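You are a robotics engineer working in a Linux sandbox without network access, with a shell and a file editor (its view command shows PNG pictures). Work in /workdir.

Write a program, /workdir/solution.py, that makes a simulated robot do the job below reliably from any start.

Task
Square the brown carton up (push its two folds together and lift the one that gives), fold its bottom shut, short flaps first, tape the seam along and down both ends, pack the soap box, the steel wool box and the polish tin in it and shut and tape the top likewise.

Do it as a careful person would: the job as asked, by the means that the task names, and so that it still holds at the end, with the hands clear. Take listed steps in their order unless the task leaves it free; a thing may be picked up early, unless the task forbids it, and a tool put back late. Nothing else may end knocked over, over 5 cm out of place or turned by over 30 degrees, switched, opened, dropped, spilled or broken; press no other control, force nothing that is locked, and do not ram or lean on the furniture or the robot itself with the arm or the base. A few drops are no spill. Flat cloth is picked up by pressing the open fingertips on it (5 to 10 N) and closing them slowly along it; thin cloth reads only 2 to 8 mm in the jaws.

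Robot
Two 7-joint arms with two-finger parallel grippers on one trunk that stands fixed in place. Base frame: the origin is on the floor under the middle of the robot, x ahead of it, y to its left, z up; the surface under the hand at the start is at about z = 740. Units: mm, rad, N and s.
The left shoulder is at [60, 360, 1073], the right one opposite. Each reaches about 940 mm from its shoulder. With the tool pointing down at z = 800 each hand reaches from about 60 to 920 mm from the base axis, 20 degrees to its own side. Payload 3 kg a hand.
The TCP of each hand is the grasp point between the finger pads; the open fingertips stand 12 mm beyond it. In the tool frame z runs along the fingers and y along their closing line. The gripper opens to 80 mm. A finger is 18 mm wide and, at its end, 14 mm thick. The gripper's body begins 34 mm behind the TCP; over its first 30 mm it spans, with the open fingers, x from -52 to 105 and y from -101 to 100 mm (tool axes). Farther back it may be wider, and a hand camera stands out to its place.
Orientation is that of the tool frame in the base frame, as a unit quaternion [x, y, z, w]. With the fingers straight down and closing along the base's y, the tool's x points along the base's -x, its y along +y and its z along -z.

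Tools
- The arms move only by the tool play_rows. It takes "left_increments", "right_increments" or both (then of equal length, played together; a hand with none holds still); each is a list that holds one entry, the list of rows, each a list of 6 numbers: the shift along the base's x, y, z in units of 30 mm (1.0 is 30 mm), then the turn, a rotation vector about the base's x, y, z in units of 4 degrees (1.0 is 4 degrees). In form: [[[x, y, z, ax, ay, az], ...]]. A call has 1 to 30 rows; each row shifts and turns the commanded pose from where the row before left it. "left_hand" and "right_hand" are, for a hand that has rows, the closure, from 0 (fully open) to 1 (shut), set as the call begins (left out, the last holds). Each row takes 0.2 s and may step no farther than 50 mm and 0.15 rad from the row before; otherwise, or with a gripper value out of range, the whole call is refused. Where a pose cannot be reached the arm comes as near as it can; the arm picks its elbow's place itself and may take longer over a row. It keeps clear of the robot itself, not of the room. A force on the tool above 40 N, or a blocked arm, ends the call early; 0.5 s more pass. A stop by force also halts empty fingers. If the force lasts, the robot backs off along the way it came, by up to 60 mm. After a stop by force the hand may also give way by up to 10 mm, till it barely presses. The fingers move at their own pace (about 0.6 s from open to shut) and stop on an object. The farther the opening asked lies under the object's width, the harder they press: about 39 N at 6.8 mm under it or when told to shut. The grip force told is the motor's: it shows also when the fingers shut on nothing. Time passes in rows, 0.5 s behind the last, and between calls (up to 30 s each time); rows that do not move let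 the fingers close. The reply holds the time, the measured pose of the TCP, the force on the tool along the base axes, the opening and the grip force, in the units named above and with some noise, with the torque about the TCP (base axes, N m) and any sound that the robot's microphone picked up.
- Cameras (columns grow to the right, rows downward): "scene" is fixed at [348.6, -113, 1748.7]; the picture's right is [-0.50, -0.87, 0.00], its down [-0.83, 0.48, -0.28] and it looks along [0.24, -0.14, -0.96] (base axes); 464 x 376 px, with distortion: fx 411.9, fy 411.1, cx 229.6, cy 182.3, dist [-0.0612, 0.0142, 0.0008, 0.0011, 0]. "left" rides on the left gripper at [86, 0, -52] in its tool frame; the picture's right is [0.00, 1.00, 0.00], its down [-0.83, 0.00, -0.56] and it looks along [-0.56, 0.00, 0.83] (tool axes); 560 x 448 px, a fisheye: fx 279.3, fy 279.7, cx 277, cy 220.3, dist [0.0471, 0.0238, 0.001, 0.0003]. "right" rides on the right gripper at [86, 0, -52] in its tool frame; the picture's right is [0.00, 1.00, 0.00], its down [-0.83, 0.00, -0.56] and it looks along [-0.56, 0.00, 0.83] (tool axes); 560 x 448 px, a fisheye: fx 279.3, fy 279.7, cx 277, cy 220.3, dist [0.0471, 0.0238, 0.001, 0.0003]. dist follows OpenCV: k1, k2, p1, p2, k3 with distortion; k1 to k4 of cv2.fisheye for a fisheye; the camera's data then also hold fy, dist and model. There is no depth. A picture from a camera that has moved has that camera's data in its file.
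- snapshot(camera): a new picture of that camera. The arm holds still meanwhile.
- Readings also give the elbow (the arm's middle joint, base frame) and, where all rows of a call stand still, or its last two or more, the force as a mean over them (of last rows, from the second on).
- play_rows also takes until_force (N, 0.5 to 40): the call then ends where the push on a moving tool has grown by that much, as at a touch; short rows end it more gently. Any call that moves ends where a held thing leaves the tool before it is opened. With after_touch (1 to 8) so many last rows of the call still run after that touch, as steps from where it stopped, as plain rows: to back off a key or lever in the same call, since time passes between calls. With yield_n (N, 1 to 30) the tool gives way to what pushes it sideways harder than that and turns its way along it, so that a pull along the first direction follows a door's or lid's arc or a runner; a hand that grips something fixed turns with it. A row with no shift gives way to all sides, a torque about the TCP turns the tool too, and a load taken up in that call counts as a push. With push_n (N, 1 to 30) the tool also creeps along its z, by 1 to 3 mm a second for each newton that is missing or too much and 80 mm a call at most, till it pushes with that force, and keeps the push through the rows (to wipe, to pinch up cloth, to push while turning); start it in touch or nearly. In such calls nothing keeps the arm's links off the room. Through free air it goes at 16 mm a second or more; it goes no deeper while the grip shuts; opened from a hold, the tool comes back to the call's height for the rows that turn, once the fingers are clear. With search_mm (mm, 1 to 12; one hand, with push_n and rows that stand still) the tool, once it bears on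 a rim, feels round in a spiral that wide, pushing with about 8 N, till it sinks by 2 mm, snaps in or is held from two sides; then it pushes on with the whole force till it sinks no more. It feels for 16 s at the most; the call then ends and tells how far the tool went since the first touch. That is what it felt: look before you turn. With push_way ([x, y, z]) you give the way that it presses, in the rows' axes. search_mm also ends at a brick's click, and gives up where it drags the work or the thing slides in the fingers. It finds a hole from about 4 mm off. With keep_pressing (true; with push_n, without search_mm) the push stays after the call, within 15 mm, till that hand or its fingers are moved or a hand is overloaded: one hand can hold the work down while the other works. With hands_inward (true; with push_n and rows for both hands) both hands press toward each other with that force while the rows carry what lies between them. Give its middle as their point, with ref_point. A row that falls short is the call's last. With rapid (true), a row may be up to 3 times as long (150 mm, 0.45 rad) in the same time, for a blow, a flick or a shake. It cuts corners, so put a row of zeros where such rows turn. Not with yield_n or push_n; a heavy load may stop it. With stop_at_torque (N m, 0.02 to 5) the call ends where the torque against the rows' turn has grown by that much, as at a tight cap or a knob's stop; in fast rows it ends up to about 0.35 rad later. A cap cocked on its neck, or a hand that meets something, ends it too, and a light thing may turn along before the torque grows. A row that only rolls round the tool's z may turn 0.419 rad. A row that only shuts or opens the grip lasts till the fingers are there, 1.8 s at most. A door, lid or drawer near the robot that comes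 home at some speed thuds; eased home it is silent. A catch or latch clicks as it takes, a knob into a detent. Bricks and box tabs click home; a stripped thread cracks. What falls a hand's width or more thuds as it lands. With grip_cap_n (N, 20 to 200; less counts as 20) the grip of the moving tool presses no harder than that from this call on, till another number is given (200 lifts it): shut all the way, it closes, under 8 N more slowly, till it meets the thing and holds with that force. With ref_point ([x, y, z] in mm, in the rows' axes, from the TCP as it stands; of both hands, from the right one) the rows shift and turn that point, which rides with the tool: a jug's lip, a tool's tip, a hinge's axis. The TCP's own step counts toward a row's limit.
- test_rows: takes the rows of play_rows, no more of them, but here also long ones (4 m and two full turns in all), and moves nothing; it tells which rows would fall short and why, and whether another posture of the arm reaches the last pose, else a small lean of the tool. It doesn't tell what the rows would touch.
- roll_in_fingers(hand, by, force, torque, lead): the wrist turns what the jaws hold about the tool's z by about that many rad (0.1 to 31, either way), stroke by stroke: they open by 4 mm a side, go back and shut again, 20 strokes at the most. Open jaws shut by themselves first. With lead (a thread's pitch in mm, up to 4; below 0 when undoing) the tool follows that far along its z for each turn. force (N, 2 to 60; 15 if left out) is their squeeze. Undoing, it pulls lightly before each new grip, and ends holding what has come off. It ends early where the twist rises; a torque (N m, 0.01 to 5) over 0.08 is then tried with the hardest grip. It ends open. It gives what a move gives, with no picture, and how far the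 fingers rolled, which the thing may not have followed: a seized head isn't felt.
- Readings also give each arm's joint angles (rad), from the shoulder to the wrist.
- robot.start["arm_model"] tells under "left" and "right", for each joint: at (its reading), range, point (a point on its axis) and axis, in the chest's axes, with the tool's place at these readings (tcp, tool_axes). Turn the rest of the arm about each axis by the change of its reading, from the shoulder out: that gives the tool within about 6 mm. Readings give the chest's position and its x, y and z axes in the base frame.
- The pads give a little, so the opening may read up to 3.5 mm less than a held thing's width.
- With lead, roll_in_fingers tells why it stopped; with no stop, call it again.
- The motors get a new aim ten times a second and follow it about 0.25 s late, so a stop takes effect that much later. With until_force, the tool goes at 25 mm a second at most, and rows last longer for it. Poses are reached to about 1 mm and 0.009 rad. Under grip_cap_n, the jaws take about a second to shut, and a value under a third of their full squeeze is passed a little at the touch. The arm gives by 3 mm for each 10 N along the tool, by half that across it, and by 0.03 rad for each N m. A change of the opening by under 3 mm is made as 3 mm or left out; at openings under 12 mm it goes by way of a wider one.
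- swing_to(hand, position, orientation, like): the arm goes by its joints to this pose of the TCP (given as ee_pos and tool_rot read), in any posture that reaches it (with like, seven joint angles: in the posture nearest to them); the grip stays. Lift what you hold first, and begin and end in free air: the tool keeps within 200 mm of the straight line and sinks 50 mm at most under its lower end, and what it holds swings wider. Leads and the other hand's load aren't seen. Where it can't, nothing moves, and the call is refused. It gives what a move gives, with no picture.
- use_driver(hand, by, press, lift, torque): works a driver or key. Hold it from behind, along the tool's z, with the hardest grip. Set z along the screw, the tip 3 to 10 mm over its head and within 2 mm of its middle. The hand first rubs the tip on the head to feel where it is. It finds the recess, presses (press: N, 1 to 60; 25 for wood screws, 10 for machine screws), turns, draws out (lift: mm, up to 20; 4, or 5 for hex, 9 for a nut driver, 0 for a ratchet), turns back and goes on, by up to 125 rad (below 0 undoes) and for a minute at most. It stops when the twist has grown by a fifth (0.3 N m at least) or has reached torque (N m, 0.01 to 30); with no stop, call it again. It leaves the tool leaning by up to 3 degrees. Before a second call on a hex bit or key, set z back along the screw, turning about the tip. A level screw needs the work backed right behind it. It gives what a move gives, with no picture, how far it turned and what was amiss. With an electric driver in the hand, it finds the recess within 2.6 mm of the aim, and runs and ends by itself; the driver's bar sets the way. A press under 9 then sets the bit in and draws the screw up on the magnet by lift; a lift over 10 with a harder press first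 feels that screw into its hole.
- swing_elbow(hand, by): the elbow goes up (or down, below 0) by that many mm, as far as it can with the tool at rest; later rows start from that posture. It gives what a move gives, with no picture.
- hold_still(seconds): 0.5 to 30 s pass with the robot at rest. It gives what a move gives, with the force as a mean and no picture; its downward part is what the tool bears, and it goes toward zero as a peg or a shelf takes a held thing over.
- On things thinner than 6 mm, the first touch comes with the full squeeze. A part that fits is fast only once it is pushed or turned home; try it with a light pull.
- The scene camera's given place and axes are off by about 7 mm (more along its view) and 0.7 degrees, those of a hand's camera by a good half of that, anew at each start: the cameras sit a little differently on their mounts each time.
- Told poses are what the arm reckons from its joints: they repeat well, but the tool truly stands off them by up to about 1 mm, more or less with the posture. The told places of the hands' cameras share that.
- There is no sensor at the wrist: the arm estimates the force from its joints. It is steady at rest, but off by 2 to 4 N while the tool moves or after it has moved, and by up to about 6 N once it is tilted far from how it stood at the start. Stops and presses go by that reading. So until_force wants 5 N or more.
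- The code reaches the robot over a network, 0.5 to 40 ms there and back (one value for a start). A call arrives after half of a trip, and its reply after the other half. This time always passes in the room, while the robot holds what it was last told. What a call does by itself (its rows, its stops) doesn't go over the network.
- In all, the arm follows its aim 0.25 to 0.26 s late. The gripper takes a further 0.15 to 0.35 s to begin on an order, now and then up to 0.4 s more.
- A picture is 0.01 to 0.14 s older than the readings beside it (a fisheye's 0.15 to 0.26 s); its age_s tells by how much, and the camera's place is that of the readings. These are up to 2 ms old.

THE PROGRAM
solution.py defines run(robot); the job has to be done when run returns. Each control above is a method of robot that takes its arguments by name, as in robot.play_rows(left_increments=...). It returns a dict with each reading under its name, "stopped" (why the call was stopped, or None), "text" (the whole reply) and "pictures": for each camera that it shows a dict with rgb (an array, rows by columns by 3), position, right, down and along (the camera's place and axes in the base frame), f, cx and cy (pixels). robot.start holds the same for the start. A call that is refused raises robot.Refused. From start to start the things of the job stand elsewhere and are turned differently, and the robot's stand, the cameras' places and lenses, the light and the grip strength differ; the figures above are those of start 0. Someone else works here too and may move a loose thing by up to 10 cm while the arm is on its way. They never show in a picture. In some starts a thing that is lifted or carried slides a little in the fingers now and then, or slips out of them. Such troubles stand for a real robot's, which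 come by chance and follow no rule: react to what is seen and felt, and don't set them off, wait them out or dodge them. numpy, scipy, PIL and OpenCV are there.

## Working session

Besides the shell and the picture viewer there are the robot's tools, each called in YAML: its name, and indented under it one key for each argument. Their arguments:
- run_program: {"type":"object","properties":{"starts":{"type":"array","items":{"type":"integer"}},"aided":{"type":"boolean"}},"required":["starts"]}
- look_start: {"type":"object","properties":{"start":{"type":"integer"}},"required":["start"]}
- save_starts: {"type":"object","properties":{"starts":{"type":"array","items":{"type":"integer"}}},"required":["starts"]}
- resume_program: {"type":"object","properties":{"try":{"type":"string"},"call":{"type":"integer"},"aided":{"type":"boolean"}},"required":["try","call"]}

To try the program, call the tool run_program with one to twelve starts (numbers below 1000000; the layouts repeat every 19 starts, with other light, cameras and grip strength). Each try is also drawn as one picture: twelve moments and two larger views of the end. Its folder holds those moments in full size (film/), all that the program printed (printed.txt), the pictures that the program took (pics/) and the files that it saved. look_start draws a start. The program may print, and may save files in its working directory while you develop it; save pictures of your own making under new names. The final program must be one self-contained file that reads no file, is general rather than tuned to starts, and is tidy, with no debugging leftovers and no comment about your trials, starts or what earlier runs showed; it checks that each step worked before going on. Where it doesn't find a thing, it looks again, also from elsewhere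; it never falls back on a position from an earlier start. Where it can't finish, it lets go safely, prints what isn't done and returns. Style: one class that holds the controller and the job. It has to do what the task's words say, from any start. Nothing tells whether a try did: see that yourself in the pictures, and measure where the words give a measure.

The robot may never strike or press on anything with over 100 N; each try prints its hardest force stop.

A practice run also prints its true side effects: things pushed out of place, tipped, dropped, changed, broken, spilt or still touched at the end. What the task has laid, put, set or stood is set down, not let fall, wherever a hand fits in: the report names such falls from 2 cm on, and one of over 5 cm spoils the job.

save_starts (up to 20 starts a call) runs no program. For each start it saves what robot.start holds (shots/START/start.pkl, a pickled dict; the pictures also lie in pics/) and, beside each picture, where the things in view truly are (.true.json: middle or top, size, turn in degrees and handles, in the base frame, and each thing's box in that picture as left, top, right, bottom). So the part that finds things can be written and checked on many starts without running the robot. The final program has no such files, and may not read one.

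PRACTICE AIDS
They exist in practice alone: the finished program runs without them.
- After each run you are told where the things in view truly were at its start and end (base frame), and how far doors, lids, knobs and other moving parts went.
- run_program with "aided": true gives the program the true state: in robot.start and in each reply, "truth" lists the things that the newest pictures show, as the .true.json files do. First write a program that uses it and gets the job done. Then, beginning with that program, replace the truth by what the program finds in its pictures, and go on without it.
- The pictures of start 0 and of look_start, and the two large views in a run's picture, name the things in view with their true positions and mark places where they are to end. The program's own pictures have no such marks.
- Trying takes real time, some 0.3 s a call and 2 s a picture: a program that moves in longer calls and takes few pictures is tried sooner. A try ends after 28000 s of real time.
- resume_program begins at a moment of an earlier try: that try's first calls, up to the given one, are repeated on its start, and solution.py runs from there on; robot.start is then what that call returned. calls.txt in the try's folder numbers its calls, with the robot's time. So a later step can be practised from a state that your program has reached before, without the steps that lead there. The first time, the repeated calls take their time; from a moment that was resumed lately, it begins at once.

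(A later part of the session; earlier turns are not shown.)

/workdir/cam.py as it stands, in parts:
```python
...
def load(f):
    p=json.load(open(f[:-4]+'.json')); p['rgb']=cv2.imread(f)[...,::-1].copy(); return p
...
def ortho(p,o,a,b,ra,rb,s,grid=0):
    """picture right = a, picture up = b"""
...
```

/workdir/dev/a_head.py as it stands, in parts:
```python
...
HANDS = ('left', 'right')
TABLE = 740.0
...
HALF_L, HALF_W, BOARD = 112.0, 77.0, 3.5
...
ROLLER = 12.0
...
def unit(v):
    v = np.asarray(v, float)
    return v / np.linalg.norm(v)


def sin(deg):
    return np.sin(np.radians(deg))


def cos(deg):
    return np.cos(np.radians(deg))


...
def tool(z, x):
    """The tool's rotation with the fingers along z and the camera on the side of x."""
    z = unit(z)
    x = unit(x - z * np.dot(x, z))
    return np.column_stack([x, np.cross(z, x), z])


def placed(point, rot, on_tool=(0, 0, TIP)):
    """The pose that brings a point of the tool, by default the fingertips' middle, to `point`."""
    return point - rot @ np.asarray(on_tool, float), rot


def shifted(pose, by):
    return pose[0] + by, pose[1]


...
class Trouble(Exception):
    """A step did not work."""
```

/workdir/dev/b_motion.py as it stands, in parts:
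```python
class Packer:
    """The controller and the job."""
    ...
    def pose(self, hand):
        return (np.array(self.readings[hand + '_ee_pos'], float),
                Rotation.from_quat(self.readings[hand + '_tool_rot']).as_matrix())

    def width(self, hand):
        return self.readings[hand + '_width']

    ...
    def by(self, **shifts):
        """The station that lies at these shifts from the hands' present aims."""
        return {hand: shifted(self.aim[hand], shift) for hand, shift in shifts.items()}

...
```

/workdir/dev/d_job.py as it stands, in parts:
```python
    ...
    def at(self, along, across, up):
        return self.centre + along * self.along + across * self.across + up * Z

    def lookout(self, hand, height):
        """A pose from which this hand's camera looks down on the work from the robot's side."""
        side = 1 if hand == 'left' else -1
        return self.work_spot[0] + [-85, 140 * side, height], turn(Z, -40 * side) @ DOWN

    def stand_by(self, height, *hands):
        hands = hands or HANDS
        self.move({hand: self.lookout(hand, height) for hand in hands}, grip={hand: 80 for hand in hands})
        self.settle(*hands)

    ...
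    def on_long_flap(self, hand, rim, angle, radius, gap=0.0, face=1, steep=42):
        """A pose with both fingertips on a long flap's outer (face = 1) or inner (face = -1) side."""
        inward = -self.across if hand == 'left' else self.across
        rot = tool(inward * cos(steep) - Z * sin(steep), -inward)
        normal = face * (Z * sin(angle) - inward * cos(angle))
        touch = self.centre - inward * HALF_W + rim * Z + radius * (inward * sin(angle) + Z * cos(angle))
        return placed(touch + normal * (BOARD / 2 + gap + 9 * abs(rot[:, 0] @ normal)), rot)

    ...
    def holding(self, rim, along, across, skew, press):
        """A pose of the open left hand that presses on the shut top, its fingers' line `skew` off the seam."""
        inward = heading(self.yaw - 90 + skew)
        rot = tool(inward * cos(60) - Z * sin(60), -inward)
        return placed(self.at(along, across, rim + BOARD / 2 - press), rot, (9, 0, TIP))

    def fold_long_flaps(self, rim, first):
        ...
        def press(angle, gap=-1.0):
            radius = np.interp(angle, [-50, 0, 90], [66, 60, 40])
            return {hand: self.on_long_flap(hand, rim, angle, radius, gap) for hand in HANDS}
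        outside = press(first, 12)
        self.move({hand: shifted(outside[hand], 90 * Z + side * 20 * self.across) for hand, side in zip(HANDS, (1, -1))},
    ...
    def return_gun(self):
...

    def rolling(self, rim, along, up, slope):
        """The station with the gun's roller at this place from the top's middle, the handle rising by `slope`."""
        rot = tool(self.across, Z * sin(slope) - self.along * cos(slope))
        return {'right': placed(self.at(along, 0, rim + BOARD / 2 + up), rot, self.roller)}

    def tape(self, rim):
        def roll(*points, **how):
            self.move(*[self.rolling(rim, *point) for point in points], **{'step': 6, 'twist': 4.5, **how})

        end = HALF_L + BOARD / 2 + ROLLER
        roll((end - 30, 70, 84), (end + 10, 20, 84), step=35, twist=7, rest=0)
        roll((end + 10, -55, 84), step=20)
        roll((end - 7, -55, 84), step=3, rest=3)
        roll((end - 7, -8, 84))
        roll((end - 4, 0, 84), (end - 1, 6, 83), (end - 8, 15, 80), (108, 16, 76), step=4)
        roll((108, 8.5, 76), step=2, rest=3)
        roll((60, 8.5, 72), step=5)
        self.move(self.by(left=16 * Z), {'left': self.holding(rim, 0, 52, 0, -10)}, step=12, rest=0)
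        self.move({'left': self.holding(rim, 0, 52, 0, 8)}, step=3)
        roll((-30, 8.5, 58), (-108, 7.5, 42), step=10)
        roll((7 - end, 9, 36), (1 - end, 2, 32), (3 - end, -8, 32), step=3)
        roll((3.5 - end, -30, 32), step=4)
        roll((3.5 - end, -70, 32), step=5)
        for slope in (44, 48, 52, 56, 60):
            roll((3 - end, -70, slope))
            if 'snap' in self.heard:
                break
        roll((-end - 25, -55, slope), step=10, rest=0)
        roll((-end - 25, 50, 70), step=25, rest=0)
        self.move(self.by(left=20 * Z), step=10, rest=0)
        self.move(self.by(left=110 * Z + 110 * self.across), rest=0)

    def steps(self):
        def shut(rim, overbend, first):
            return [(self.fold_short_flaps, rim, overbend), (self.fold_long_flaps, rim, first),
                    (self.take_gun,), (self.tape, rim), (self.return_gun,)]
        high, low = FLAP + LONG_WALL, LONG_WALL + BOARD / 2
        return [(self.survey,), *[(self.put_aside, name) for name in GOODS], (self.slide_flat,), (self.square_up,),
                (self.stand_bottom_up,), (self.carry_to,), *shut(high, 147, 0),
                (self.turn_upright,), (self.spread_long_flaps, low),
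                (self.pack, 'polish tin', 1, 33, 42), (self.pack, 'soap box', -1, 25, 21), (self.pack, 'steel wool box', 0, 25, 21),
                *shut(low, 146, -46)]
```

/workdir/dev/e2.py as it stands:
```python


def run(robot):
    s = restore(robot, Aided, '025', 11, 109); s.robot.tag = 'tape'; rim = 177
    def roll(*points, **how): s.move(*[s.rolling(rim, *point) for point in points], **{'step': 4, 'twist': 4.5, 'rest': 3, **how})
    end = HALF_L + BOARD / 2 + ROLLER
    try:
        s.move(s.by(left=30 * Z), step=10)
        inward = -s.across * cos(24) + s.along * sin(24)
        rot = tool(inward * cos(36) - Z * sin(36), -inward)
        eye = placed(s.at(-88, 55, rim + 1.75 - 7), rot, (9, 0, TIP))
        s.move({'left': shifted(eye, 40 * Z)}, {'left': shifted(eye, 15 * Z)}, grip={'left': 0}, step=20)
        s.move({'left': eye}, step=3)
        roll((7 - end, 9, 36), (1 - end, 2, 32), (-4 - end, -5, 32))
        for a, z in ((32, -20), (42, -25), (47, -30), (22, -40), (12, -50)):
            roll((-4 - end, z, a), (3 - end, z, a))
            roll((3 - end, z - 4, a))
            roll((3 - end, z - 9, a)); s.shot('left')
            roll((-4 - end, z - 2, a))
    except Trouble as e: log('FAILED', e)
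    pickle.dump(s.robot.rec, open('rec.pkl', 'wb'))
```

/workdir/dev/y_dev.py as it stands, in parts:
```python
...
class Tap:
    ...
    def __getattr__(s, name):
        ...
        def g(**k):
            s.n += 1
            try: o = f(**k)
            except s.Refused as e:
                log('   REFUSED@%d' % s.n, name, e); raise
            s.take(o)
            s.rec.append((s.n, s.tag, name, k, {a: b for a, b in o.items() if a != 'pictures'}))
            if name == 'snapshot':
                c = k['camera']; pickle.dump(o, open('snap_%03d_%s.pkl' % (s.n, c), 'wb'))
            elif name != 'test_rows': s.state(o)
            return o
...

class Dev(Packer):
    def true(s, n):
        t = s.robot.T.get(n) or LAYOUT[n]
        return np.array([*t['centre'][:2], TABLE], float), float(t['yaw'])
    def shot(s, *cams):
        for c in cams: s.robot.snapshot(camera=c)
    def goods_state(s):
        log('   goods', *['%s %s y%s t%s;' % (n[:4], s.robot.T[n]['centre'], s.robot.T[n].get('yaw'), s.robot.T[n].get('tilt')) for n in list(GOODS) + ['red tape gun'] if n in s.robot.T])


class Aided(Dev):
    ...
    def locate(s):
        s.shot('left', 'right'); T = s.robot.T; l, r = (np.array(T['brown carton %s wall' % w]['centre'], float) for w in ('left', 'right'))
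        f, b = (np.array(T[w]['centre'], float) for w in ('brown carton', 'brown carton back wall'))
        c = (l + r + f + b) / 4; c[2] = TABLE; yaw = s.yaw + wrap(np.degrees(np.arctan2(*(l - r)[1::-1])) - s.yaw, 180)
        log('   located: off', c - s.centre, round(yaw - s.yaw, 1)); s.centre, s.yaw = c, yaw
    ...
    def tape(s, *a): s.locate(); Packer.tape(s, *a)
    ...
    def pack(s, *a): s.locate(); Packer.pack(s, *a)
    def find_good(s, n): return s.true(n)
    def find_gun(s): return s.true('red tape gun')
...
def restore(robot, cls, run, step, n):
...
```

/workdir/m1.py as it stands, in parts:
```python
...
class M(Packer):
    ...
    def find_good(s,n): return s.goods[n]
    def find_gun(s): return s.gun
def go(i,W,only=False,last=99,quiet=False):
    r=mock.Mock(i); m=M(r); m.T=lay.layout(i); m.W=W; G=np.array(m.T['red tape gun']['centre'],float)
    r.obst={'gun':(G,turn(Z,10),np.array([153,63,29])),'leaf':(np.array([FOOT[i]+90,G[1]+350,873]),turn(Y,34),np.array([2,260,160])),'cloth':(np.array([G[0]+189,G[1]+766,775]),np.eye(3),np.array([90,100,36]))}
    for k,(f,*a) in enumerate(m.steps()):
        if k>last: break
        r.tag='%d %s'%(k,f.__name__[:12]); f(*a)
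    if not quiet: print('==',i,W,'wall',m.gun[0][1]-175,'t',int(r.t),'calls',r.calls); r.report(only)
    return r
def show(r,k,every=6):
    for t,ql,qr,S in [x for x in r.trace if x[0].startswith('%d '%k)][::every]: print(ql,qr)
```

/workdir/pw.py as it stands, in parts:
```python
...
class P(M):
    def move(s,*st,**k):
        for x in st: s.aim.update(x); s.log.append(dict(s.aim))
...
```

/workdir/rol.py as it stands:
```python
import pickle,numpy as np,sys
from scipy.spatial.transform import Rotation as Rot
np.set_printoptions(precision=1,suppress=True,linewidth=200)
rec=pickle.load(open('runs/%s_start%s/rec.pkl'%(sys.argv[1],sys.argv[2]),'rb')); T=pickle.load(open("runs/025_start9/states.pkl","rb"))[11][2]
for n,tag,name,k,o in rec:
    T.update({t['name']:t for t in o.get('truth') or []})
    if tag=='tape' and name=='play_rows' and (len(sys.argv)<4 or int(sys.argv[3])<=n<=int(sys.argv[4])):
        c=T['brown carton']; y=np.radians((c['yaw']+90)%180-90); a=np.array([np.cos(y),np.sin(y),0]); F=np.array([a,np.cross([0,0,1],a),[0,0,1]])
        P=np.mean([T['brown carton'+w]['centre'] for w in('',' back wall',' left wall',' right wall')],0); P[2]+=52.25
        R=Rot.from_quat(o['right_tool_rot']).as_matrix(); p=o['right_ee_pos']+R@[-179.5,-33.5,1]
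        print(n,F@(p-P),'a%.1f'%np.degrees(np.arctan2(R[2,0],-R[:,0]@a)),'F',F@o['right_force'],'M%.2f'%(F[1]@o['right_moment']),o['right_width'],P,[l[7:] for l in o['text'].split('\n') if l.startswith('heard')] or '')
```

View /workdir/v/a.png

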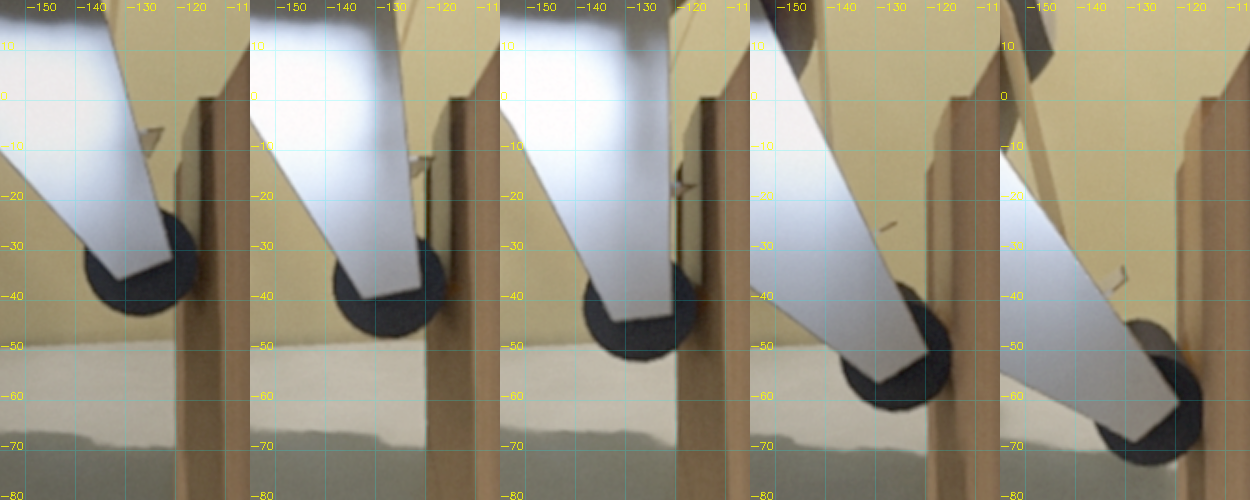

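```bash
cd /workdir
python3 - <<'E'
s=open('dev/d_job.py').read()
a=s.index("    def tape(self, rim):"); b=s.index("    def steps(self):")
s=s[:a]+'''    def tape(self, rim):
        """Rolls the tape up the far wall, along the seam and down the near wall, and cuts it there."""
        def roll(*points, **how):
            self.move(*[self.rolling(rim, *point) for point in points], **{'step': 6, 'twist': 4.5, **how})
            if self.width('right') > 25:
                raise Trouble('the tape gun twisted in the fingers')

        def feel(along, up, slope, push):
            """Pushes the roller on a face by the vector `push` and returns where the face stops it."""
            depth = np.linalg.norm(push)
            aim = np.array([along, up]) + push
            for _ in range(4):
                roll((*aim, slope), step=2.5, rest=3)
                p, rot = self.pose('right')
                felt = np.array([self.along, Z]) @ (p + rot @ self.roller - self.at(0, 0, rim + BOARD / 2))
                if (aim - felt) @ unit(push) > 0.55 * depth:
                    return felt
                aim += 0.6 * np.array(push)
            raise Trouble('the roller did not meet the carton')

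        end = HALF_L + BOARD / 2 + ROLLER
        roll((end - 30, 70, 84), (end + 12, 20, 84), step=35, twist=7, rest=0)
        roll((end + 12, -55, 84), step=20, rest=0)
        far = feel(end, -55, 84, (-7.0, 0))[0]
        roll((far - 8, -50, 84), (far - 8, -12, 84), rest=0)
        roll((far - 4, -2, 84), (far, 6, 83), (far - 8, 16, 80), (far - 18, 18, 76), step=4, rest=0)
        top = feel(far - 18, ROLLER, 76, (0, -3.5))[1]
        roll((100, top - 3.5, 75), (60, top - 3.5, 72), step=5)
        self.move(self.by(left=16 * Z), {'left': self.holding(rim, 0, 52, 0, -10)}, step=12, rest=0)
        self.move({'left': self.holding(rim, 0, 52, 0, 8)}, step=3)
        roll((-30, top - 4, 58), (-108, top - 5, 42), step=10)
        roll((7 - end, top - 3, 38), (-3 - end, top - 8, 36), (-4 - end, top - 30, 36), step=4, rest=0)
        near = feel(-end, top - 30, 36, (4.5, 0))[0]
        roll((near + 4.5, -26, 36), (near + 4.5, -65, 36), step=5)
        for slope in (48, 52, 56, 60):
            roll((near + 4, -65, slope))
            if 'snap' in self.heard:
                break
        roll((-end - 25, -55, slope), step=10, rest=0)
        roll((-end - 25, 50, 70), step=25, rest=0)
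        self.move(self.by(left=20 * Z), step=10, rest=0)
        self.move(self.by(left=110 * Z + 110 * self.across), rest=0)

'''+s[b:]
open('dev/d_job.py','w').write(s)
s=open('dev/y_dev.py').read()
s=s.replace("    def find_good(s, n)","""    def return_gun(s):
        Packer.return_gun(s); s.locate(); rim = s.robot.T['brown carton']['centre'][2] + 50.5 - TABLE
        if INSPECT:
            for way in (1, -1):
                inward = -s.across * cos(35) - way * s.along * sin(35)
                eye = placed(s.at(200 * way, 120, rim + 60), tool(inward * cos(65) - Z * sin(65), -inward), (86, 0, -52))
                s.move({'left': shifted(eye, 50 * Z), 'right': shifted(s.lookout('right', 330), -200 * Y)}, {'left': eye}); s.shot('left')
                s.stand_by(330)
    def find_good(s, n)""").replace("class Dev(Packer):","INSPECT = True\n\n\nclass Dev(Packer):")
open('dev/y_dev.py','w').write(s)
E
./rs 025 11 99
```

```text
(no output)
```

resume_program:
  try: "025_start9"
  call: 97
  aided: true

```text
start 9: the program ran to its end; ended at 486 s after 151 calls; force stops 0; side effects: stock box back top is still touched; picture: runs/029_start9/film.png
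truly, at the start (base frame, mm): brown carton middle [593.0, -142.0, 742.0], turned -113.0 degrees; soap box middle [680.0, 79.0, 757.0], turned -169.0 degrees; brown carton inside top [552.0, -124.0, 818.0], turned -113.0 degrees; steel wool box middle [537.0, 79.0, 760.0], turned 134.0 degrees; polish tin middle [403.0, -63.0, 756.0], turned -105.0 degrees; brown carton back bottom flap middle [452.0, -245.0, 751.0], turned to 0.0 degrees (shut 90.0, open 0.0); brown carton back wall middle [534.0, -280.0, 751.0], turned to 178.0 degrees (shut 90.0, open 0.0); orange cloth middle [763.0, 230.0, 766.0], its own corners [[837.0, 193.0, 743.0], [753.0, 278.0, 743.0], [665.0, 285.0, 743.0], [762.0, 106.0, 743.0]], 28% lying open; brown carton back top flap middle [616.0, -315.0, 751.0], turned to 0.0 degrees (shut 90.0, open 0.0); brown carton front bottom flap middle [512.0, -107.0, 742.0], turned to 0.0 degrees (shut 90.0, open 0.0); brown carton left bottom flap middle [529.0, -76.0, 748.0], turned to 0.0 degrees (shut 90.0, open 0.0); red tape gun middle [574.0, -536.0, 769.0], turned 10.0 degrees; brown carton left wall middle [607.0, -110.0, 748.0], turned to 2.0 degrees (shut 90.0, open 0.0); brown carton front top flap middle [675.0, -177.0, 742.0], turned to 0.0 degrees (shut 90.0, open 0.0); brown carton left top flap middle [685.0, -143.0, 748.0], turned to 0.0 degrees (shut 90.0, open 0.0)
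truly, at the end (base frame, mm): brown carton middle [497.0, 66.0, 792.0], turned 13.0 degrees; brown carton back top flap middle [522.0, -46.0, 843.0], turned to 90.3 degrees (shut 90.0, open 0.0); brown carton front top flap middle [503.0, 38.0, 868.0], turned to 49.3 degrees (shut 90.0, open 0.0); brown carton back wall middle [531.0, -84.0, 792.0], turned to 90.1 degrees (shut 90.0, open 0.0); brown carton left top flap middle [442.0, -25.0, 839.0], turned to 90.0 degrees (shut 90.0, open 0.0); brown carton right top flap middle [586.0, 8.0, 839.0], turned to 90.0 degrees (shut 90.0, open 0.0); brown carton back bottom flap middle [522.0, -46.0, 742.0], turned to 90.0 degrees (shut 90.0, open 0.0); brown carton left wall middle [405.0, -33.0, 792.0], turned to 89.9 degrees (shut 90.0, open 0.0); orange cloth middle [763.0, 230.0, 766.0], its own corners [[837.0, 193.0, 743.0], [753.0, 278.0, 743.0], [665.0, 285.0, 743.0], [762.0, 106.0, 743.0]], 28% lying open; carton leaflet middle [881.0, -204.0, 873.0], turned -91.0 degrees
truly, parts that move: brown carton back bottom flap turns from 90 (shut) to 0 (open) degrees: 0 at the start, 0 to 90.3 on the way, 90 at the end; brown carton back wall turns from 90 (shut) to 0 (open) degrees: 178 at the start, 89 to 178 on the way, 90.1 at the end; brown carton back top flap turns from 90 (shut) to 0 (open) degrees: 0 at the start, -71.5 to 90.3 on the way, 90.3 at the end; brown carton front bottom flap turns from 90 (shut) to 0 (open) degrees: 0 at the start, -0.1 to 90.3 on the way, 90 at the end; brown carton left bottom flap turns from 90 (shut) to 0 (open) degrees: 0 at the start, 0 to 143.8 on the way, 89.7 at the end; brown carton left wall turns from 90 (shut) to 0 (open) degrees: 2 at the start, 2 to 91 on the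 way, 89.9 at the end; brown carton front top flap turns from 90 (shut) to 0 (open) degrees: 0 at the start, -70.8 to 88.5 on the way, 49.3 at the end; brown carton left top flap turns from 90 (shut) to 0 (open) degrees: 0 at the start, -1.7 to 138.6 on the way, 90 at the end
```

```bash
cd /workdir && ./lg 029 9 12 99; python3 rol.py 029 9; ls runs/029_start9/snap*| tr '\n' ' ' | sed 's/runs.029_start9.//g'
```

```text
== step 12 return_gun [] after call 120 t=261
@121 L0,0,0 w80 R0,-1,-3 w22 [499,73,866] y-168 t90 B90,90,90,90 T0,0,0,0 W90
@122 R0,-4,4 w22
 located: off [1. 1.2 0. ] 0
 goods soap [440, 340, 757] y180 t0; stee [550, 400, 760] y180 t0; poli [440, 460, 756] y-75 t0; red [577, -534, 769] y10 t0;
== step 13 turn_upright [] after call 142 t=291
 located: off [0. 0. 0.] 0
@145 L-6,0,1 w64
@146 L-7,8,1 w64 R3,-14,-1 w64
@147 R2,-11,0 w64 [500,72,867] y108 t89
@148 [500,72,856] y115
@149 L-5,-4,-1 w64 R1,-3,1 w64 [500,73,854] y103
@154 L-6,-1,1 w64
@155 L-7,8,2 w64 R3,-14,0 w64 [502,72,854]
@156 [502,72,805] y13 t90
@157 [501,71,795]
@158 L-5,-4,-2 w64 R1,-2,0 w64 [501,72,792]
== step 14 spread_long_flaps [102.75] after call 162 t=333
 located: off [1. -2. 0.] 0.5
@166 [501,70,792] T-71,-70,0,0
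@167 B90,90,89,89
@168 T-40,-39,0,0
== step 15 pack ['polish tin', 1, 33, 42] after call 171 t=351
 located: off [0.5 -1.8 0. ] -0.1
@176 L1,1,7 w76
@178 L1,-2,1 w54
@185 [503,70,792]
 goods soap [440, 340, 757] y180 t0; stee [550, 399, 760] y180 t0; poli [585, 58, 763] y-120 t0; red [577, -534, 769] y10 t0;
== step 16 pack ['soap box', -1, 25, 21] after call 192 t=385
 located: off [1.5 0. 0. ] 0.1
@205 T-40,-39,-1,0
@206 [492,66,792]
@209 [494,67,792] T-39,-39,-1,0
@210 [495,67,792]
 goods soap [445, -3, 764] y103 t0; stee [550, 399, 760] y180 t0; poli [577, 55, 763] y-120 t0; red [577, -534, 769] y10 t0;
== step 17 pack ['steel wool box', 0, 25, 21] after call 213 t=419
 located: off [-7.2 -2.8 0. ] 0.2
 goods soap [440, -5, 764] y103 t0; stee [509, 12, 764] y103 t0; poli [577, 55, 763] y-120 t0; red [577, -534, 769] y10 t0;
== step 18 fold_short_flaps [102.75, 146] after call 229 t=443
 located: off [-0.5 0. 0. ] 0
@233 R5,1,4 w80 [497,67,792] T-39,-39,138,137
@236 R-1,-2,0 w80 T-39,-39,83,83
== step 19 fold_long_flaps [102.75, -46] after call 239 t=471
 located: off [2.5 0. 0. ] 0
@242 L-4,-1,0 w80
@243 L-3,-5,7 w80 R-1,0,16 w80 T90,88,90,90 W89
@245 L-1,-1,0 w80 j1:0.00 [497,66,792] T90,49,90,90
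 note: left hand out of reach, approached as far as the arm can: row 7 (row 7: joint 1, 6 at its end (1 is at the shoulder); short by 8 mm and 0.052 rad)
FAILED a pose was out of reach
100 [139.2   1.1  22.5] a83.6 F [ 0.2 -3.1 -3.1] M0.06 21.9 [515.   -2.2 918.2] 
101 [138.4   1.2 -53.4] a83.8 F [ 1.3 -1.9 -6.1] M-0.06 21.9 [515.   -2.2 918.2] 
102 [124.8   0.8 -53.7] a82.6 F [ 4.7 -3.9 -5.3] M-0.62 21.9 [515.   -2.2 918.2] 
103 [124.2   0.6 -10.7] a82.2 F [ 4.9 -3.6 -5.3] M-0.86 22.1 [515.   -2.8 918.2] ['rip, rip']
104 [107.2   0.9  18.6] a75.8 F [-0.7 -3.5 -6.5] M0.28 21.9 [515.   -2.2 918.2] 
105 [110.5   0.7  12. ] a75.1 F [ 1.1 -3.5  1.1] M-0.07 21.9 [515.   -2.2 918.2] ['rip']
106 [64.   1.1 12.6] a71.2 F [ 0.8 -3.9  2.8] M-0.33 21.9 [515.   -2.2 918.2] ['rip']
107 [63.9  1.1 12.5] a71.2 F [ 0.8 -4.   3.8] M-0.30 21.9 [515.   -2.  918.2] 
108 [64.2  1.3 12.6] a71.1 F [ 0.6 -3.2  2. ] M-0.30 21.9 [515.   -2.2 918.2] 
109 [-106.8    1.8    8.4] a41.7 F [ 1.5 -2.2 -0.7] M-0.42 22.6 [515.2  -3.  918.2] ['rip, rip, rip, rip, rip']
110 [-130.     2.3  -17.9] a36.1 F [ 0.3 -3.8 -4.5] M0.27 21.9 [515.2  -3.  918.2] 
111 [-127.5    2.2  -20. ] a37.1 F [-4.6 -3.8 -3.5] M0.89 22.1 [516.5  -2.2 918.2] ['rip']
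112 [-127.3    2.3  -66.1] a36.9 F [-6.2 -4.5 -1.6] M0.69 22.1 [516.5  -2.2 918.2] ['rip']
113 [-126.4    3.1  -64.7] a48.6 F [-7.  -4.9 -2.9] M0.57 22.1 [516.5  -2.2 918.2] 
114 [-131.6    2.8  -64.6] a53.0 F [-11.3  -3.1  -0.7] M0.89 22.1 [518.2  -1.  918.2] 
115 [-132.5    4.3  -62.5] a56.8 F [-14.9  -3.3   5.1] M0.64 22.7 [519.   -0.8 918.2] 
116 [-131.9    4.3  -60.4] a60.7 F [-16.2  -5.4  11.3] M0.89 23.7 [519.   -0.8 918.2] 
117 [-153.9    0.5  -54.4] a59.8 F [ 0.  -3.3 -4. ] M0.10 22.7 [519.   -1.  918.2] 
118 [-152.5    0.6   51.5] a69.5 F [-0.3 -3.8 -5.9] M-0.09 22.2 [518.8  -1.  918.2] ['snap']
119 [-150.6    0.6   51.3] a69.9 F [ 0.4 -4.  -6.3] M-0.06 22.2 [516.   -1.5 918.2] 
120 [-150.7    0.4   51.3] a69.9 F [ 2.  -4.6 -7.1] M0.04 22.2 [516.   -1.5 918.2] 
snap_098_left.pkl snap_099_right.pkl snap_129_left.pkl snap_130_right.pkl snap_132_left.pkl snap_137_left.pkl snap_141_left.pkl snap_142_right.pkl snap_143_left.pkl snap_144_right.pkl snap_163_left.pkl snap_164_right.pkl snap_172_left.pkl snap_173_right.pkl snap_193_left.pkl snap_194_right.pkl snap_214_left.pkl snap_215_right.pkl snap_230_left.pkl snap_231_right.pkl snap_240_left.pkl snap_241_right.pkl snap_246_scene.pkl snap_247_left.pkl snap_248_right.pkl 
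```

```bash
cd /workdir && cat > sv.py <<'E'
#!/usr/bin/env python3
# sv.py RUN_startS cols scale n_cam ... -> v/a.png
import sys,pickle,glob,numpy as np,cv2
r,n,sc=sys.argv[1],int(sys.argv[2]),float(sys.argv[3]); L=[]
for k in sys.argv[4:]:
    f=glob.glob('runs/%s/snap_%03d_*.pkl'%(r,int(k)))[0]; c,p=list(pickle.load(open(f,'rb'))['pictures'].items())[0]; im=p['rgb'][...,::-1]
    if c!='scene': im=im[::-1,::-1]
    im=cv2.resize(im,(int(560*sc),int(448*sc)),interpolation=cv2.INTER_CUBIC if sc>=0.83 else cv2.INTER_AREA); im=(255*(im/255.)**0.75).astype(np.uint8)
    cv2.putText(im,k+c,(3,14),0,0.5,(0,255,255),1); L.append(im)
while len(L)%n: L.append(L[0]*0)
cv2.imwrite('v/a.png',np.vstack([np.hstack(L[i:i+n]) for i in range(0,len(L),n)]))
E
chmod +x sv.py; ./sv.py 029_start9 2 1.2 132 137 129 130
```

```text
(no output)
```

View /workdir/v/a.png

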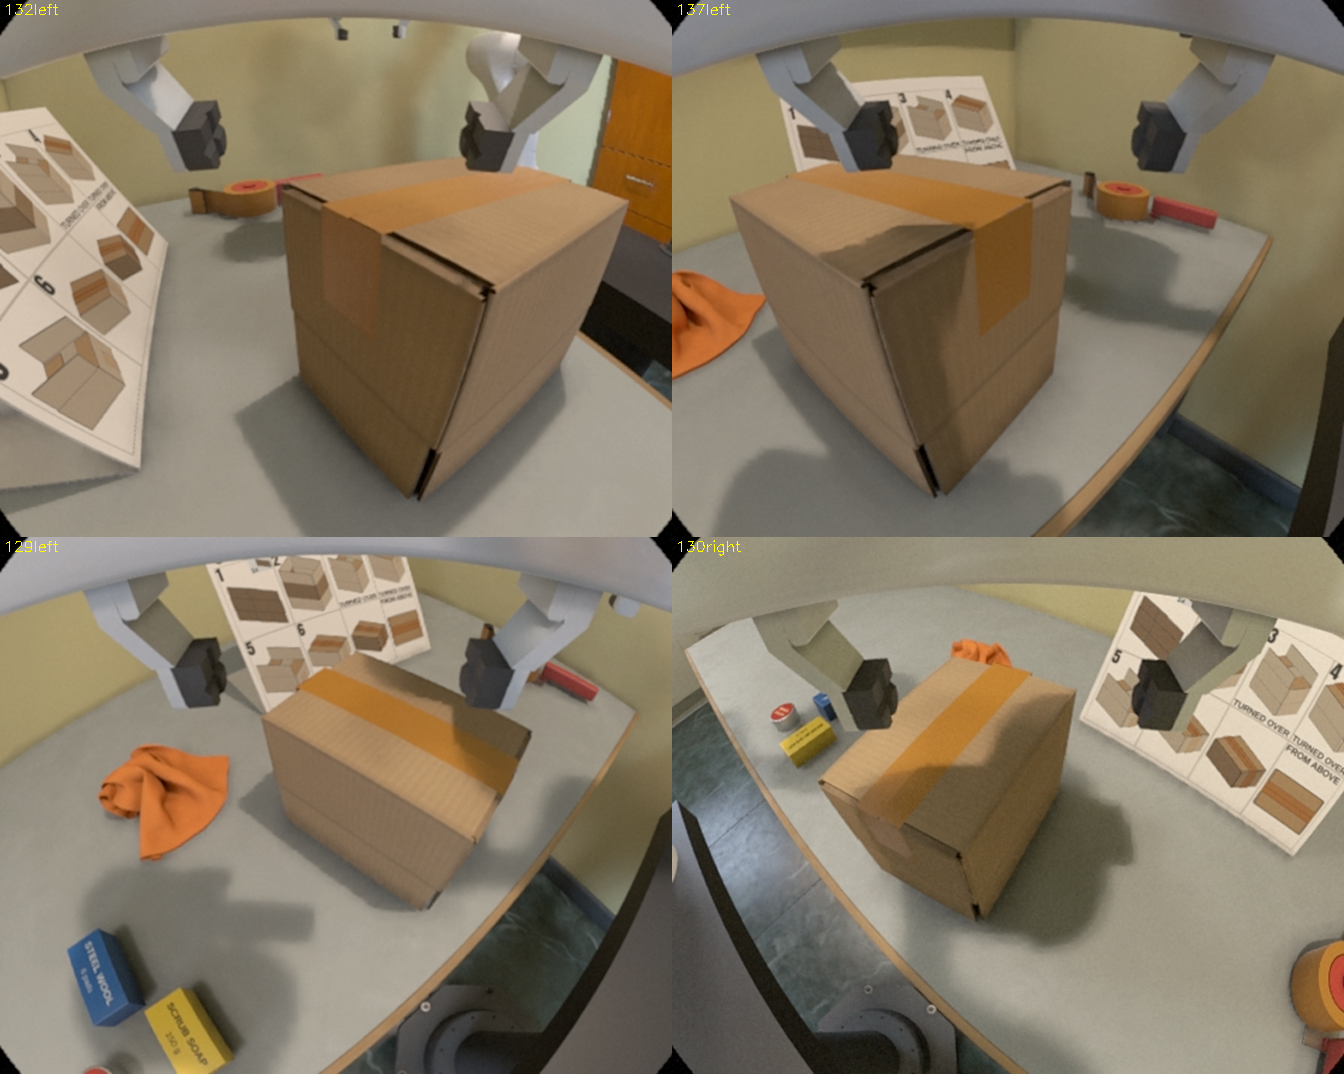

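```bash
cd /workdir && grep -n snap runs/024_start9/log.txt | head; cat > legs.py <<'E'
import pickle,glob,cam,numpy as np,cv2,sys
L=[]
for k,n in enumerate(sys.argv[2:]):
    o=pickle.load(open(glob.glob('runs/%s/snap_%03d_*'%(sys.argv[1],int(n)))[0],'rb')); p=list(o['pictures'].values())[0]
    c={t['name']:t for t in o['truth']}['brown carton']; y=np.radians((c['yaw']+90)%180-90); a=np.array([np.cos(y),np.sin(y),0]); nn=np.cross([0,0,1],a)
    P=np.array(c['centre'])-77*nn+[0,0,52.25]; w=1-2*(k%2)
    L.append(cam.ortho(p,P+w*a*113.75,w*nn,[0,0,1],(-50,50),(-105,10),3,10))
cv2.imwrite('v/a.png',np.hstack(L))
E
python3 legs.py 029_start9 132 137
```

```text
143:   note: heard: snap
```

View /workdir/v/a.png

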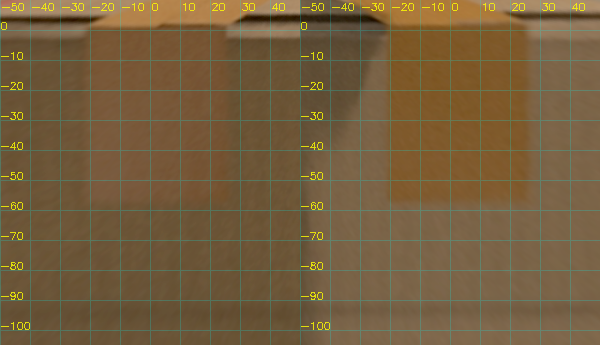

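```bash
cd /workdir && sed -n 139,144p runs/024_start9/log.txt; grep -n -B3 -A2 snap runs/017*/log.txt | cut -c1-200 | head -20; grep -c rip runs/029_start9/log.txt; grep -o rip runs/029_start9/log.txt | wc -l
```

```text
tape @116 L F[-4,-2,-1] w80 R F[2,-1,-5] w22 | [522,83,866] y-164 t90 B90,90,90,90 T0,1,?,0 W92
tape @117 L F[-4,-3,-1] w80 R F[1,-2,-6] w22 | [522,83,866] y-164 t90 B90,90,90,90 T?,1,0,0 W92
== step 12 return_gun [] after call 117 t=255
return_gu @118 L F[-4,-3,-1] w80 R F[-2,-1,-2] w22 | [522,83,866] y-164 t90 B90,90,90,90 T?,1,0,0 W92
   note: heard: snap
return_gu @119 L F[-4,-3,-1] w80 R F[0,0,0] w22 | [522,83,866] y-164 t90 B90,90,90,90 T?,1,0,0 W92
17-go 110 9 95 @ 17 rol [116.4  -2.1  10.1] F [ 5.2 -2.1 -3.3] M-0.99 w 22.7 LF [-5.1  0.8 13.9] [545.0, -104.0, 866.0] -160.0 90 [90.3, 90.3]
18-go 60 9 95 @ 18 rol [70.3 -0.9 12.8] F [ 9.1 -1.9  3.3] M-1.62 w 28.2 LF [-5.   0.6 13.8] [545.0, -104.0, 866.0] -160.0 90 [90.3, 90.3]
19-go 10 9 95 @ 19 rol [23.5 -0.7 11. ] F [ 9.4 -2.2  4.2] M-2.07 w 34.2 LF [-7.1  1.1 13.3] [543.0, -105.0, 866.0] -160.0 90 [90.3, 90.3]
20:   note@20: heard: snap
21-left off @ 20 rol [ 8.1 -0.7  9.4] F [ 0.3 -2.3 -5.2] M-0.04 w 21.9 LF [-2.7  0.5  1.8] [236.0, -245.0, 843.0] -139.0 77 [90.0, 89.9]
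22-left on @ 23 rol [ 8.  -1.   9.7] F [ 0.4 -2.2 -7.2] M0.09 w 21.9 LF [-3.4 -0.7  0.2] [236.0, -244.0, 843.0] -140.0 77 [89.9, 89.9]
6
11
```

```bash
cd /workdir
python3 - <<'E'
import pickle,numpy as np
np.set_printoptions(precision=2,suppress=True,linewidth=200)
rec=pickle.load(open('runs/029_start9/rec.pkl','rb'))
for n,tag,name,k,o in rec:
    if 228<n<246 and name!='snapshot': print(n,name[:5],np.array(o['left_joint angles']),np.array(o['left_elbow']),np.array(o['right_joint angles']))
E
python3 - <<'E'
import m1
r=m1.go(9,(514,-9,13),only=True); m1.show(r,19,8)
r=m1.go(9,(525,20,10),only=True)
E
```

```text
229 swing [ 0.66 -0.3  -0.12  2.48 -0.04  0.96 -0.13] [  54.  377. 1399.] [ 1.05 -0.33 -0.5   2.47 -0.19  0.97 -0.01]
232 play_ [ 0.55  0.66 -0.08  1.52  0.06  0.96 -0.89] [ 285.2  231.  1272. ] [ 1.21 -0.09 -0.41  2.75 -0.58  0.32 -0.46]
233 play_ [ 0.6   0.69 -0.07  1.72  0.07  0.72 -0.85] [ 282.2  214.9 1262.9] [ 1.22  0.32 -0.44  2.62 -0.29  0.02 -0.69]
234 play_ [ 0.6   0.69 -0.07  1.72  0.07  0.72 -0.85] [ 282.2  214.9 1262.9] [ 1.22  0.32 -0.44  2.62 -0.29  0.02 -0.69]
235 play_ [ 0.6   0.69 -0.07  1.72  0.07  0.72 -0.85] [ 282.2  214.9 1262.9] [ 1.22  0.32 -0.44  2.62 -0.29  0.02 -0.69]
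236 play_ [ 0.6   0.48 -0.07  1.71  0.04  0.95 -0.83] [ 245.1  242.  1315.2] [ 1.2  -0.11 -0.44  2.63 -0.42  0.43 -0.66]
237 play_ [ 0.68 -0.3  -0.14  2.48 -0.05  0.95 -0.12] [  55.1  379.1 1399.1] [ 1.04 -0.33 -0.5   2.48 -0.19  0.97 -0.02]
238 swing [ 0.68 -0.3  -0.14  2.48 -0.05  0.95 -0.12] [  55.1  379.1 1399.1] [ 1.04 -0.33 -0.5   2.48 -0.19  0.97 -0.02]
239 swing [ 0.68 -0.3  -0.14  2.48 -0.05  0.95 -0.12] [  55.1  379.1 1399.1] [ 1.04 -0.33 -0.5   2.48 -0.19  0.97 -0.02]
242 play_ [ 2.09 -0.75 -1.7   2.6   1.09  0.01 -2.25] [ 243.   514.  1295.8] [ 2.21 -0.76 -2.    2.29  0.28  0.6  -1.92]
243 play_ [ 2.48 -0.99 -1.83  2.39  1.   -0.23 -2.17] [ 326.   467.8 1228.1] [ 2.47 -0.83 -2.05  2.28  0.32  0.4  -1.85]
244 play_ [ 2.48 -0.99 -1.83  2.39  1.   -0.23 -2.17] [ 326.   467.8 1228.1] [ 2.47 -0.83 -2.05  2.28  0.32  0.4  -1.85]
245 play_ [ 2.86 -0.73 -1.84  2.21  1.58 -0.57 -2.  ] [ 299.   346.9 1295. ] [ 2.47 -0.83 -2.04  2.28  0.32  0.4  -1.85]Traceback (most recent call last):
  File "<stdin>", line 2, in <module>
  File "/workdir/m1.py", line 20, in go
    r.tag='%d %s'%(k,f.__name__[:12]); f(*a)
                                       ~^^^^
  File "<string>", line 443, in tape
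  File "<string>", line 438, in feel
m1.Trouble: the roller did not meet the carton
```

```bash
cd /workdir && python3 - <<'E'
s=open('dev/d_job.py').read()
a=s.index("    def rolling(self"); b=s.index("    def steps(self):")
s=s[:a]+'''    def roll(self, *points, step=6, twist=4.5, rest=1):
        """Leads the gun's roller through points (along, up from the shut top, slope of the handle)."""
        stations = []
        for along, up, slope in points:
            rot = tool(self.across, Z * sin(slope) - self.along * cos(slope))
            stations.append({'right': placed(self.at(along, 0, self.rim + BOARD / 2 + up), rot, self.roller)})
        self.move(*stations, step=step, twist=twist, rest=rest)
        if self.width('right') > 25:
            raise Trouble('the tape gun twisted in the fingers')

    def feel(self, along, up, slope, push):
        """Pushes the roller into a face by the vector `push` and returns where the face stops it."""
        aim = np.array([along, up]) + push
        for _ in range(4):
            self.roll((*aim, slope), step=2.5, rest=3)
            p, rot = self.pose('right')
            felt = np.array([self.along, Z]) @ (p + rot @ self.roller - self.at(0, 0, self.rim + BOARD / 2))
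            if (aim - felt) @ unit(push) > 0.55 * np.linalg.norm(push):
                return felt
            aim += 0.6 * np.array(push)
        raise Trouble('the roller did not meet the carton')

    def tape(self, rim):
        """Rolls the tape up the far wall, along the seam and down the near wall, and cuts it there."""
        self.rim = rim
        end = HALF_L + BOARD / 2 + ROLLER
        self.roll((end - 30, 70, 84), (end + 12, 20, 84), step=35, twist=7, rest=0)
        self.roll((end + 12, -57, 84), step=20, rest=0)
        far = self.feel(end, -57, 84, (-7.0, 0))[0]
        self.roll((far - 8, -52, 84), (far - 8, -12, 84), rest=0)
        self.roll((far - 4, -2, 84), (far, 6, 83), (far - 8, 16, 80), (far - 18, 18, 76), step=4, rest=0)
        top = self.feel(far - 18, ROLLER, 76, (0, -3.5))[1]
        self.roll((100, top - 3.5, 75), (60, top - 3.5, 72), step=5)
        self.move(self.by(left=16 * Z), {'left': self.holding(rim, 0, 52, 0, -10)}, step=12, rest=0)
        self.move({'left': self.holding(rim, 0, 52, 0, 8)}, step=3)
        self.roll((-30, top - 4, 58), (-108, top - 5, 42), step=10)
        self.roll((7 - end, top - 3, 40), (-3 - end, top - 8, 38), (-4 - end, top - 30, 38), step=4, rest=0)
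        near = self.feel(-end, top - 30, 38, (4.5, 0))[0]
        self.roll((near + 4.5, -26, 38), (near + 4.5, -62, 38), step=5)
        self.roll((near + 2, -48, 44), rest=0)
        for slope in (50, 53, 56, 59):
            self.roll((near + 3, -48, slope))
            if 'snap' in self.heard:
                break
        self.roll((-end - 25, -40, slope), step=10, rest=0)
        self.roll((-end - 25, 50, 70), step=25, rest=0)
        self.move(self.by(left=20 * Z), step=10, rest=0)
        self.move(self.by(left=110 * Z + 110 * self.across), rest=0)

'''+s[b:]
s=s.replace("""            return {hand: self.on_long_flap(hand, rim, angle, radius, gap) for hand in HANDS}
        outside""","""            steep = np.interp(angle, [-50, 0, 90], [45, 52, 62])
            return {hand: self.on_long_flap(hand, rim, angle, radius, gap, 1, steep) for hand in HANDS}
        outside""")
open('dev/d_job.py','w').write(s)
s=open('m1.py').read()
s=s.replace("    def find_gun(s)","    def feel(s,a,u,sl,push): s.roll((a+push[0],u+push[1],sl)); return a,u\n    def find_gun(s)")
open('m1.py','w').write(s)
E
time python3 - <<'E'
import m1
r=m1.go(9,(514,-9,13),only=True); m1.show(r,19,8)
r=m1.go(9,(525,20,10),only=True)
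E
```

```text
== 9 (514, -9, 13) wall -711.0 t 562 calls 246
! 1 put_aside      t   8 L 0.25 j4 R 0.37 j4 err 0/0 arms  294 wrist/wrist ymin -519 elbow z  61 lbar   dq 0.19l obs  -3 cloth/lbar
! 10 take_gun      t 203 L 0.64 j4 R 0.58 j4 err 0/0 arms  143 block/block ymin -659 bar   z  59 rbar   dq 0.12r obs   1 gun/rbar
! 11 tape          t 213 L 0.46 j4 R 0.06 j4 err 0/0 arms   49 block/bar   ymin -603 bar   z 170 rbar   dq 0.18l obs 176 cloth/lbar
! 12 return_gun    t 260 L 0.45 j4 R 0.33 j4 err 0/0 arms  116 bar/bar     ymin -659 bar   z  59 rbar   dq 0.19r obs   1 gun/rbar
! 19 fold_long_fl  t 467 L 0.33 j4 R 0.48 j4 err 0/0 arms   -1 wrist/wrist ymin -487 elbow z 106 rcam   dq 0.25l obs 124 cloth/lbar
! 20 take_gun      t 488 L 0.76 j4 R 0.57 j4 err 0/0 arms  103 wrist/wrist ymin -659 bar   z  59 rbar   dq 0.14r obs   1 gun/rbar
! 21 tape          t 498 L 0.38 j4 R 0.10 j4 err 0/0 arms   45 fore/elbow  ymin -603 bar   z  96 rbar   dq 0.55l obs 120 cloth/lbar
! 22 return_gun    t 545 L 0.38 j4 R 0.30 j4 err 0/0 arms  116 bar/bar     ymin -659 bar   z  59 rbar   dq 0.19r obs   1 gun/rbar
[ 0.62 -0.32 -0.09  2.54  0.02  0.84 -0.23] [ 0.52 -0.32 -0.03  2.54  0.06  0.86 -0.36]
[ 1.22 -0.3  -0.82  2.68  0.99  0.4  -1.77] [ 0.68  0.08 -0.49  2.3   0.92  1.01 -2.1 ]
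[ 1.55  0.2  -1.12  2.53  1.65  0.73 -2.31] [ 0.68  0.31 -0.44  2.23  1.13  1.02 -2.37]
[ 1.62  0.24 -1.09  2.44  1.53  0.64 -2.08] [ 0.78  0.26 -0.42  2.24  1.07  0.9  -2.22]
[ 1.6   0.41 -1.01  2.34  1.55  0.67 -1.98] [ 0.84  0.31 -0.38  2.22  1.06  0.79 -2.15]
[ 1.57  0.53 -0.96  2.29  1.55  0.68 -1.92] [ 0.88  0.38 -0.37  2.2   1.05  0.72 -2.12]
[ 1.83  0.41 -1.04  2.35  1.52  0.39 -1.49] [ 0.88  0.4  -0.37  2.2   1.06  0.7  -2.13]
[ 1.79  0.57 -0.93  2.28  1.77  0.36 -1.5 ] [ 0.88  0.4  -0.37  2.2   1.06  0.7  -2.13]
[ 1.77  0.61 -0.91  2.27  1.82  0.38 -1.53] [ 0.88  0.3  -0.42  2.23  0.96  0.75 -2.07]
== 9 (525, 20, 10) wall -711.0 t 563 calls 246
! 1 put_aside      t   8 L 0.25 j4 R 0.40 j4 err 0/0 arms  281 wrist/bar   ymin -512 elbow z  61 lbar   dq 0.17l obs  -3 cloth/lbar
! 9 fold_long_fl   t 185 L 0.51 j4 R 0.68 j4 err 0/0 arms   24 wrist/wrist ymin -489 elbow z 183 lcam   dq 0.25l obs 168 cloth/lbar
! 10 take_gun      t 204 L 0.61 j4 R 0.58 j4 err 0/0 arms  129 wrist/wrist ymin -659 bar   z  59 rbar   dq 0.12r obs   1 gun/rbar
! 11 tape          t 214 L 0.51 j4 R 0.12 j4 err 0/0 arms   49 block/bar   ymin -602 bar   z 170 rbar   dq 0.14l obs 164 cloth/lbar
! 12 return_gun    t 260 L 0.49 j4 R 0.36 j4 err 0/0 arms  116 bar/bar     ymin -659 bar   z  59 rbar   dq 0.21r obs   1 gun/rbar
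! 19 fold_long_fl  t 468 L 0.36 j4 R 0.53 j4 err 0/0 arms  -10 wrist/wrist ymin -472 elbow z 106 rcam   dq 0.25r obs 106 cloth/lbar
! 20 take_gun      t 489 L 0.74 j4 R 0.57 j4 err 0/0 arms   89 wrist/wrist ymin -659 bar   z  59 rbar   dq 0.13r obs   1 gun/rbar
! 22 return_gun    t 546 L 0.42 j4 R 0.34 j4 err 0/0 arms  116 bar/bar     ymin -659 bar   z  59 rbar   dq 0.21r obs   1 gun/rbar
real	0m6.691s
user	0m6.759s
sys	0m0.092s
```

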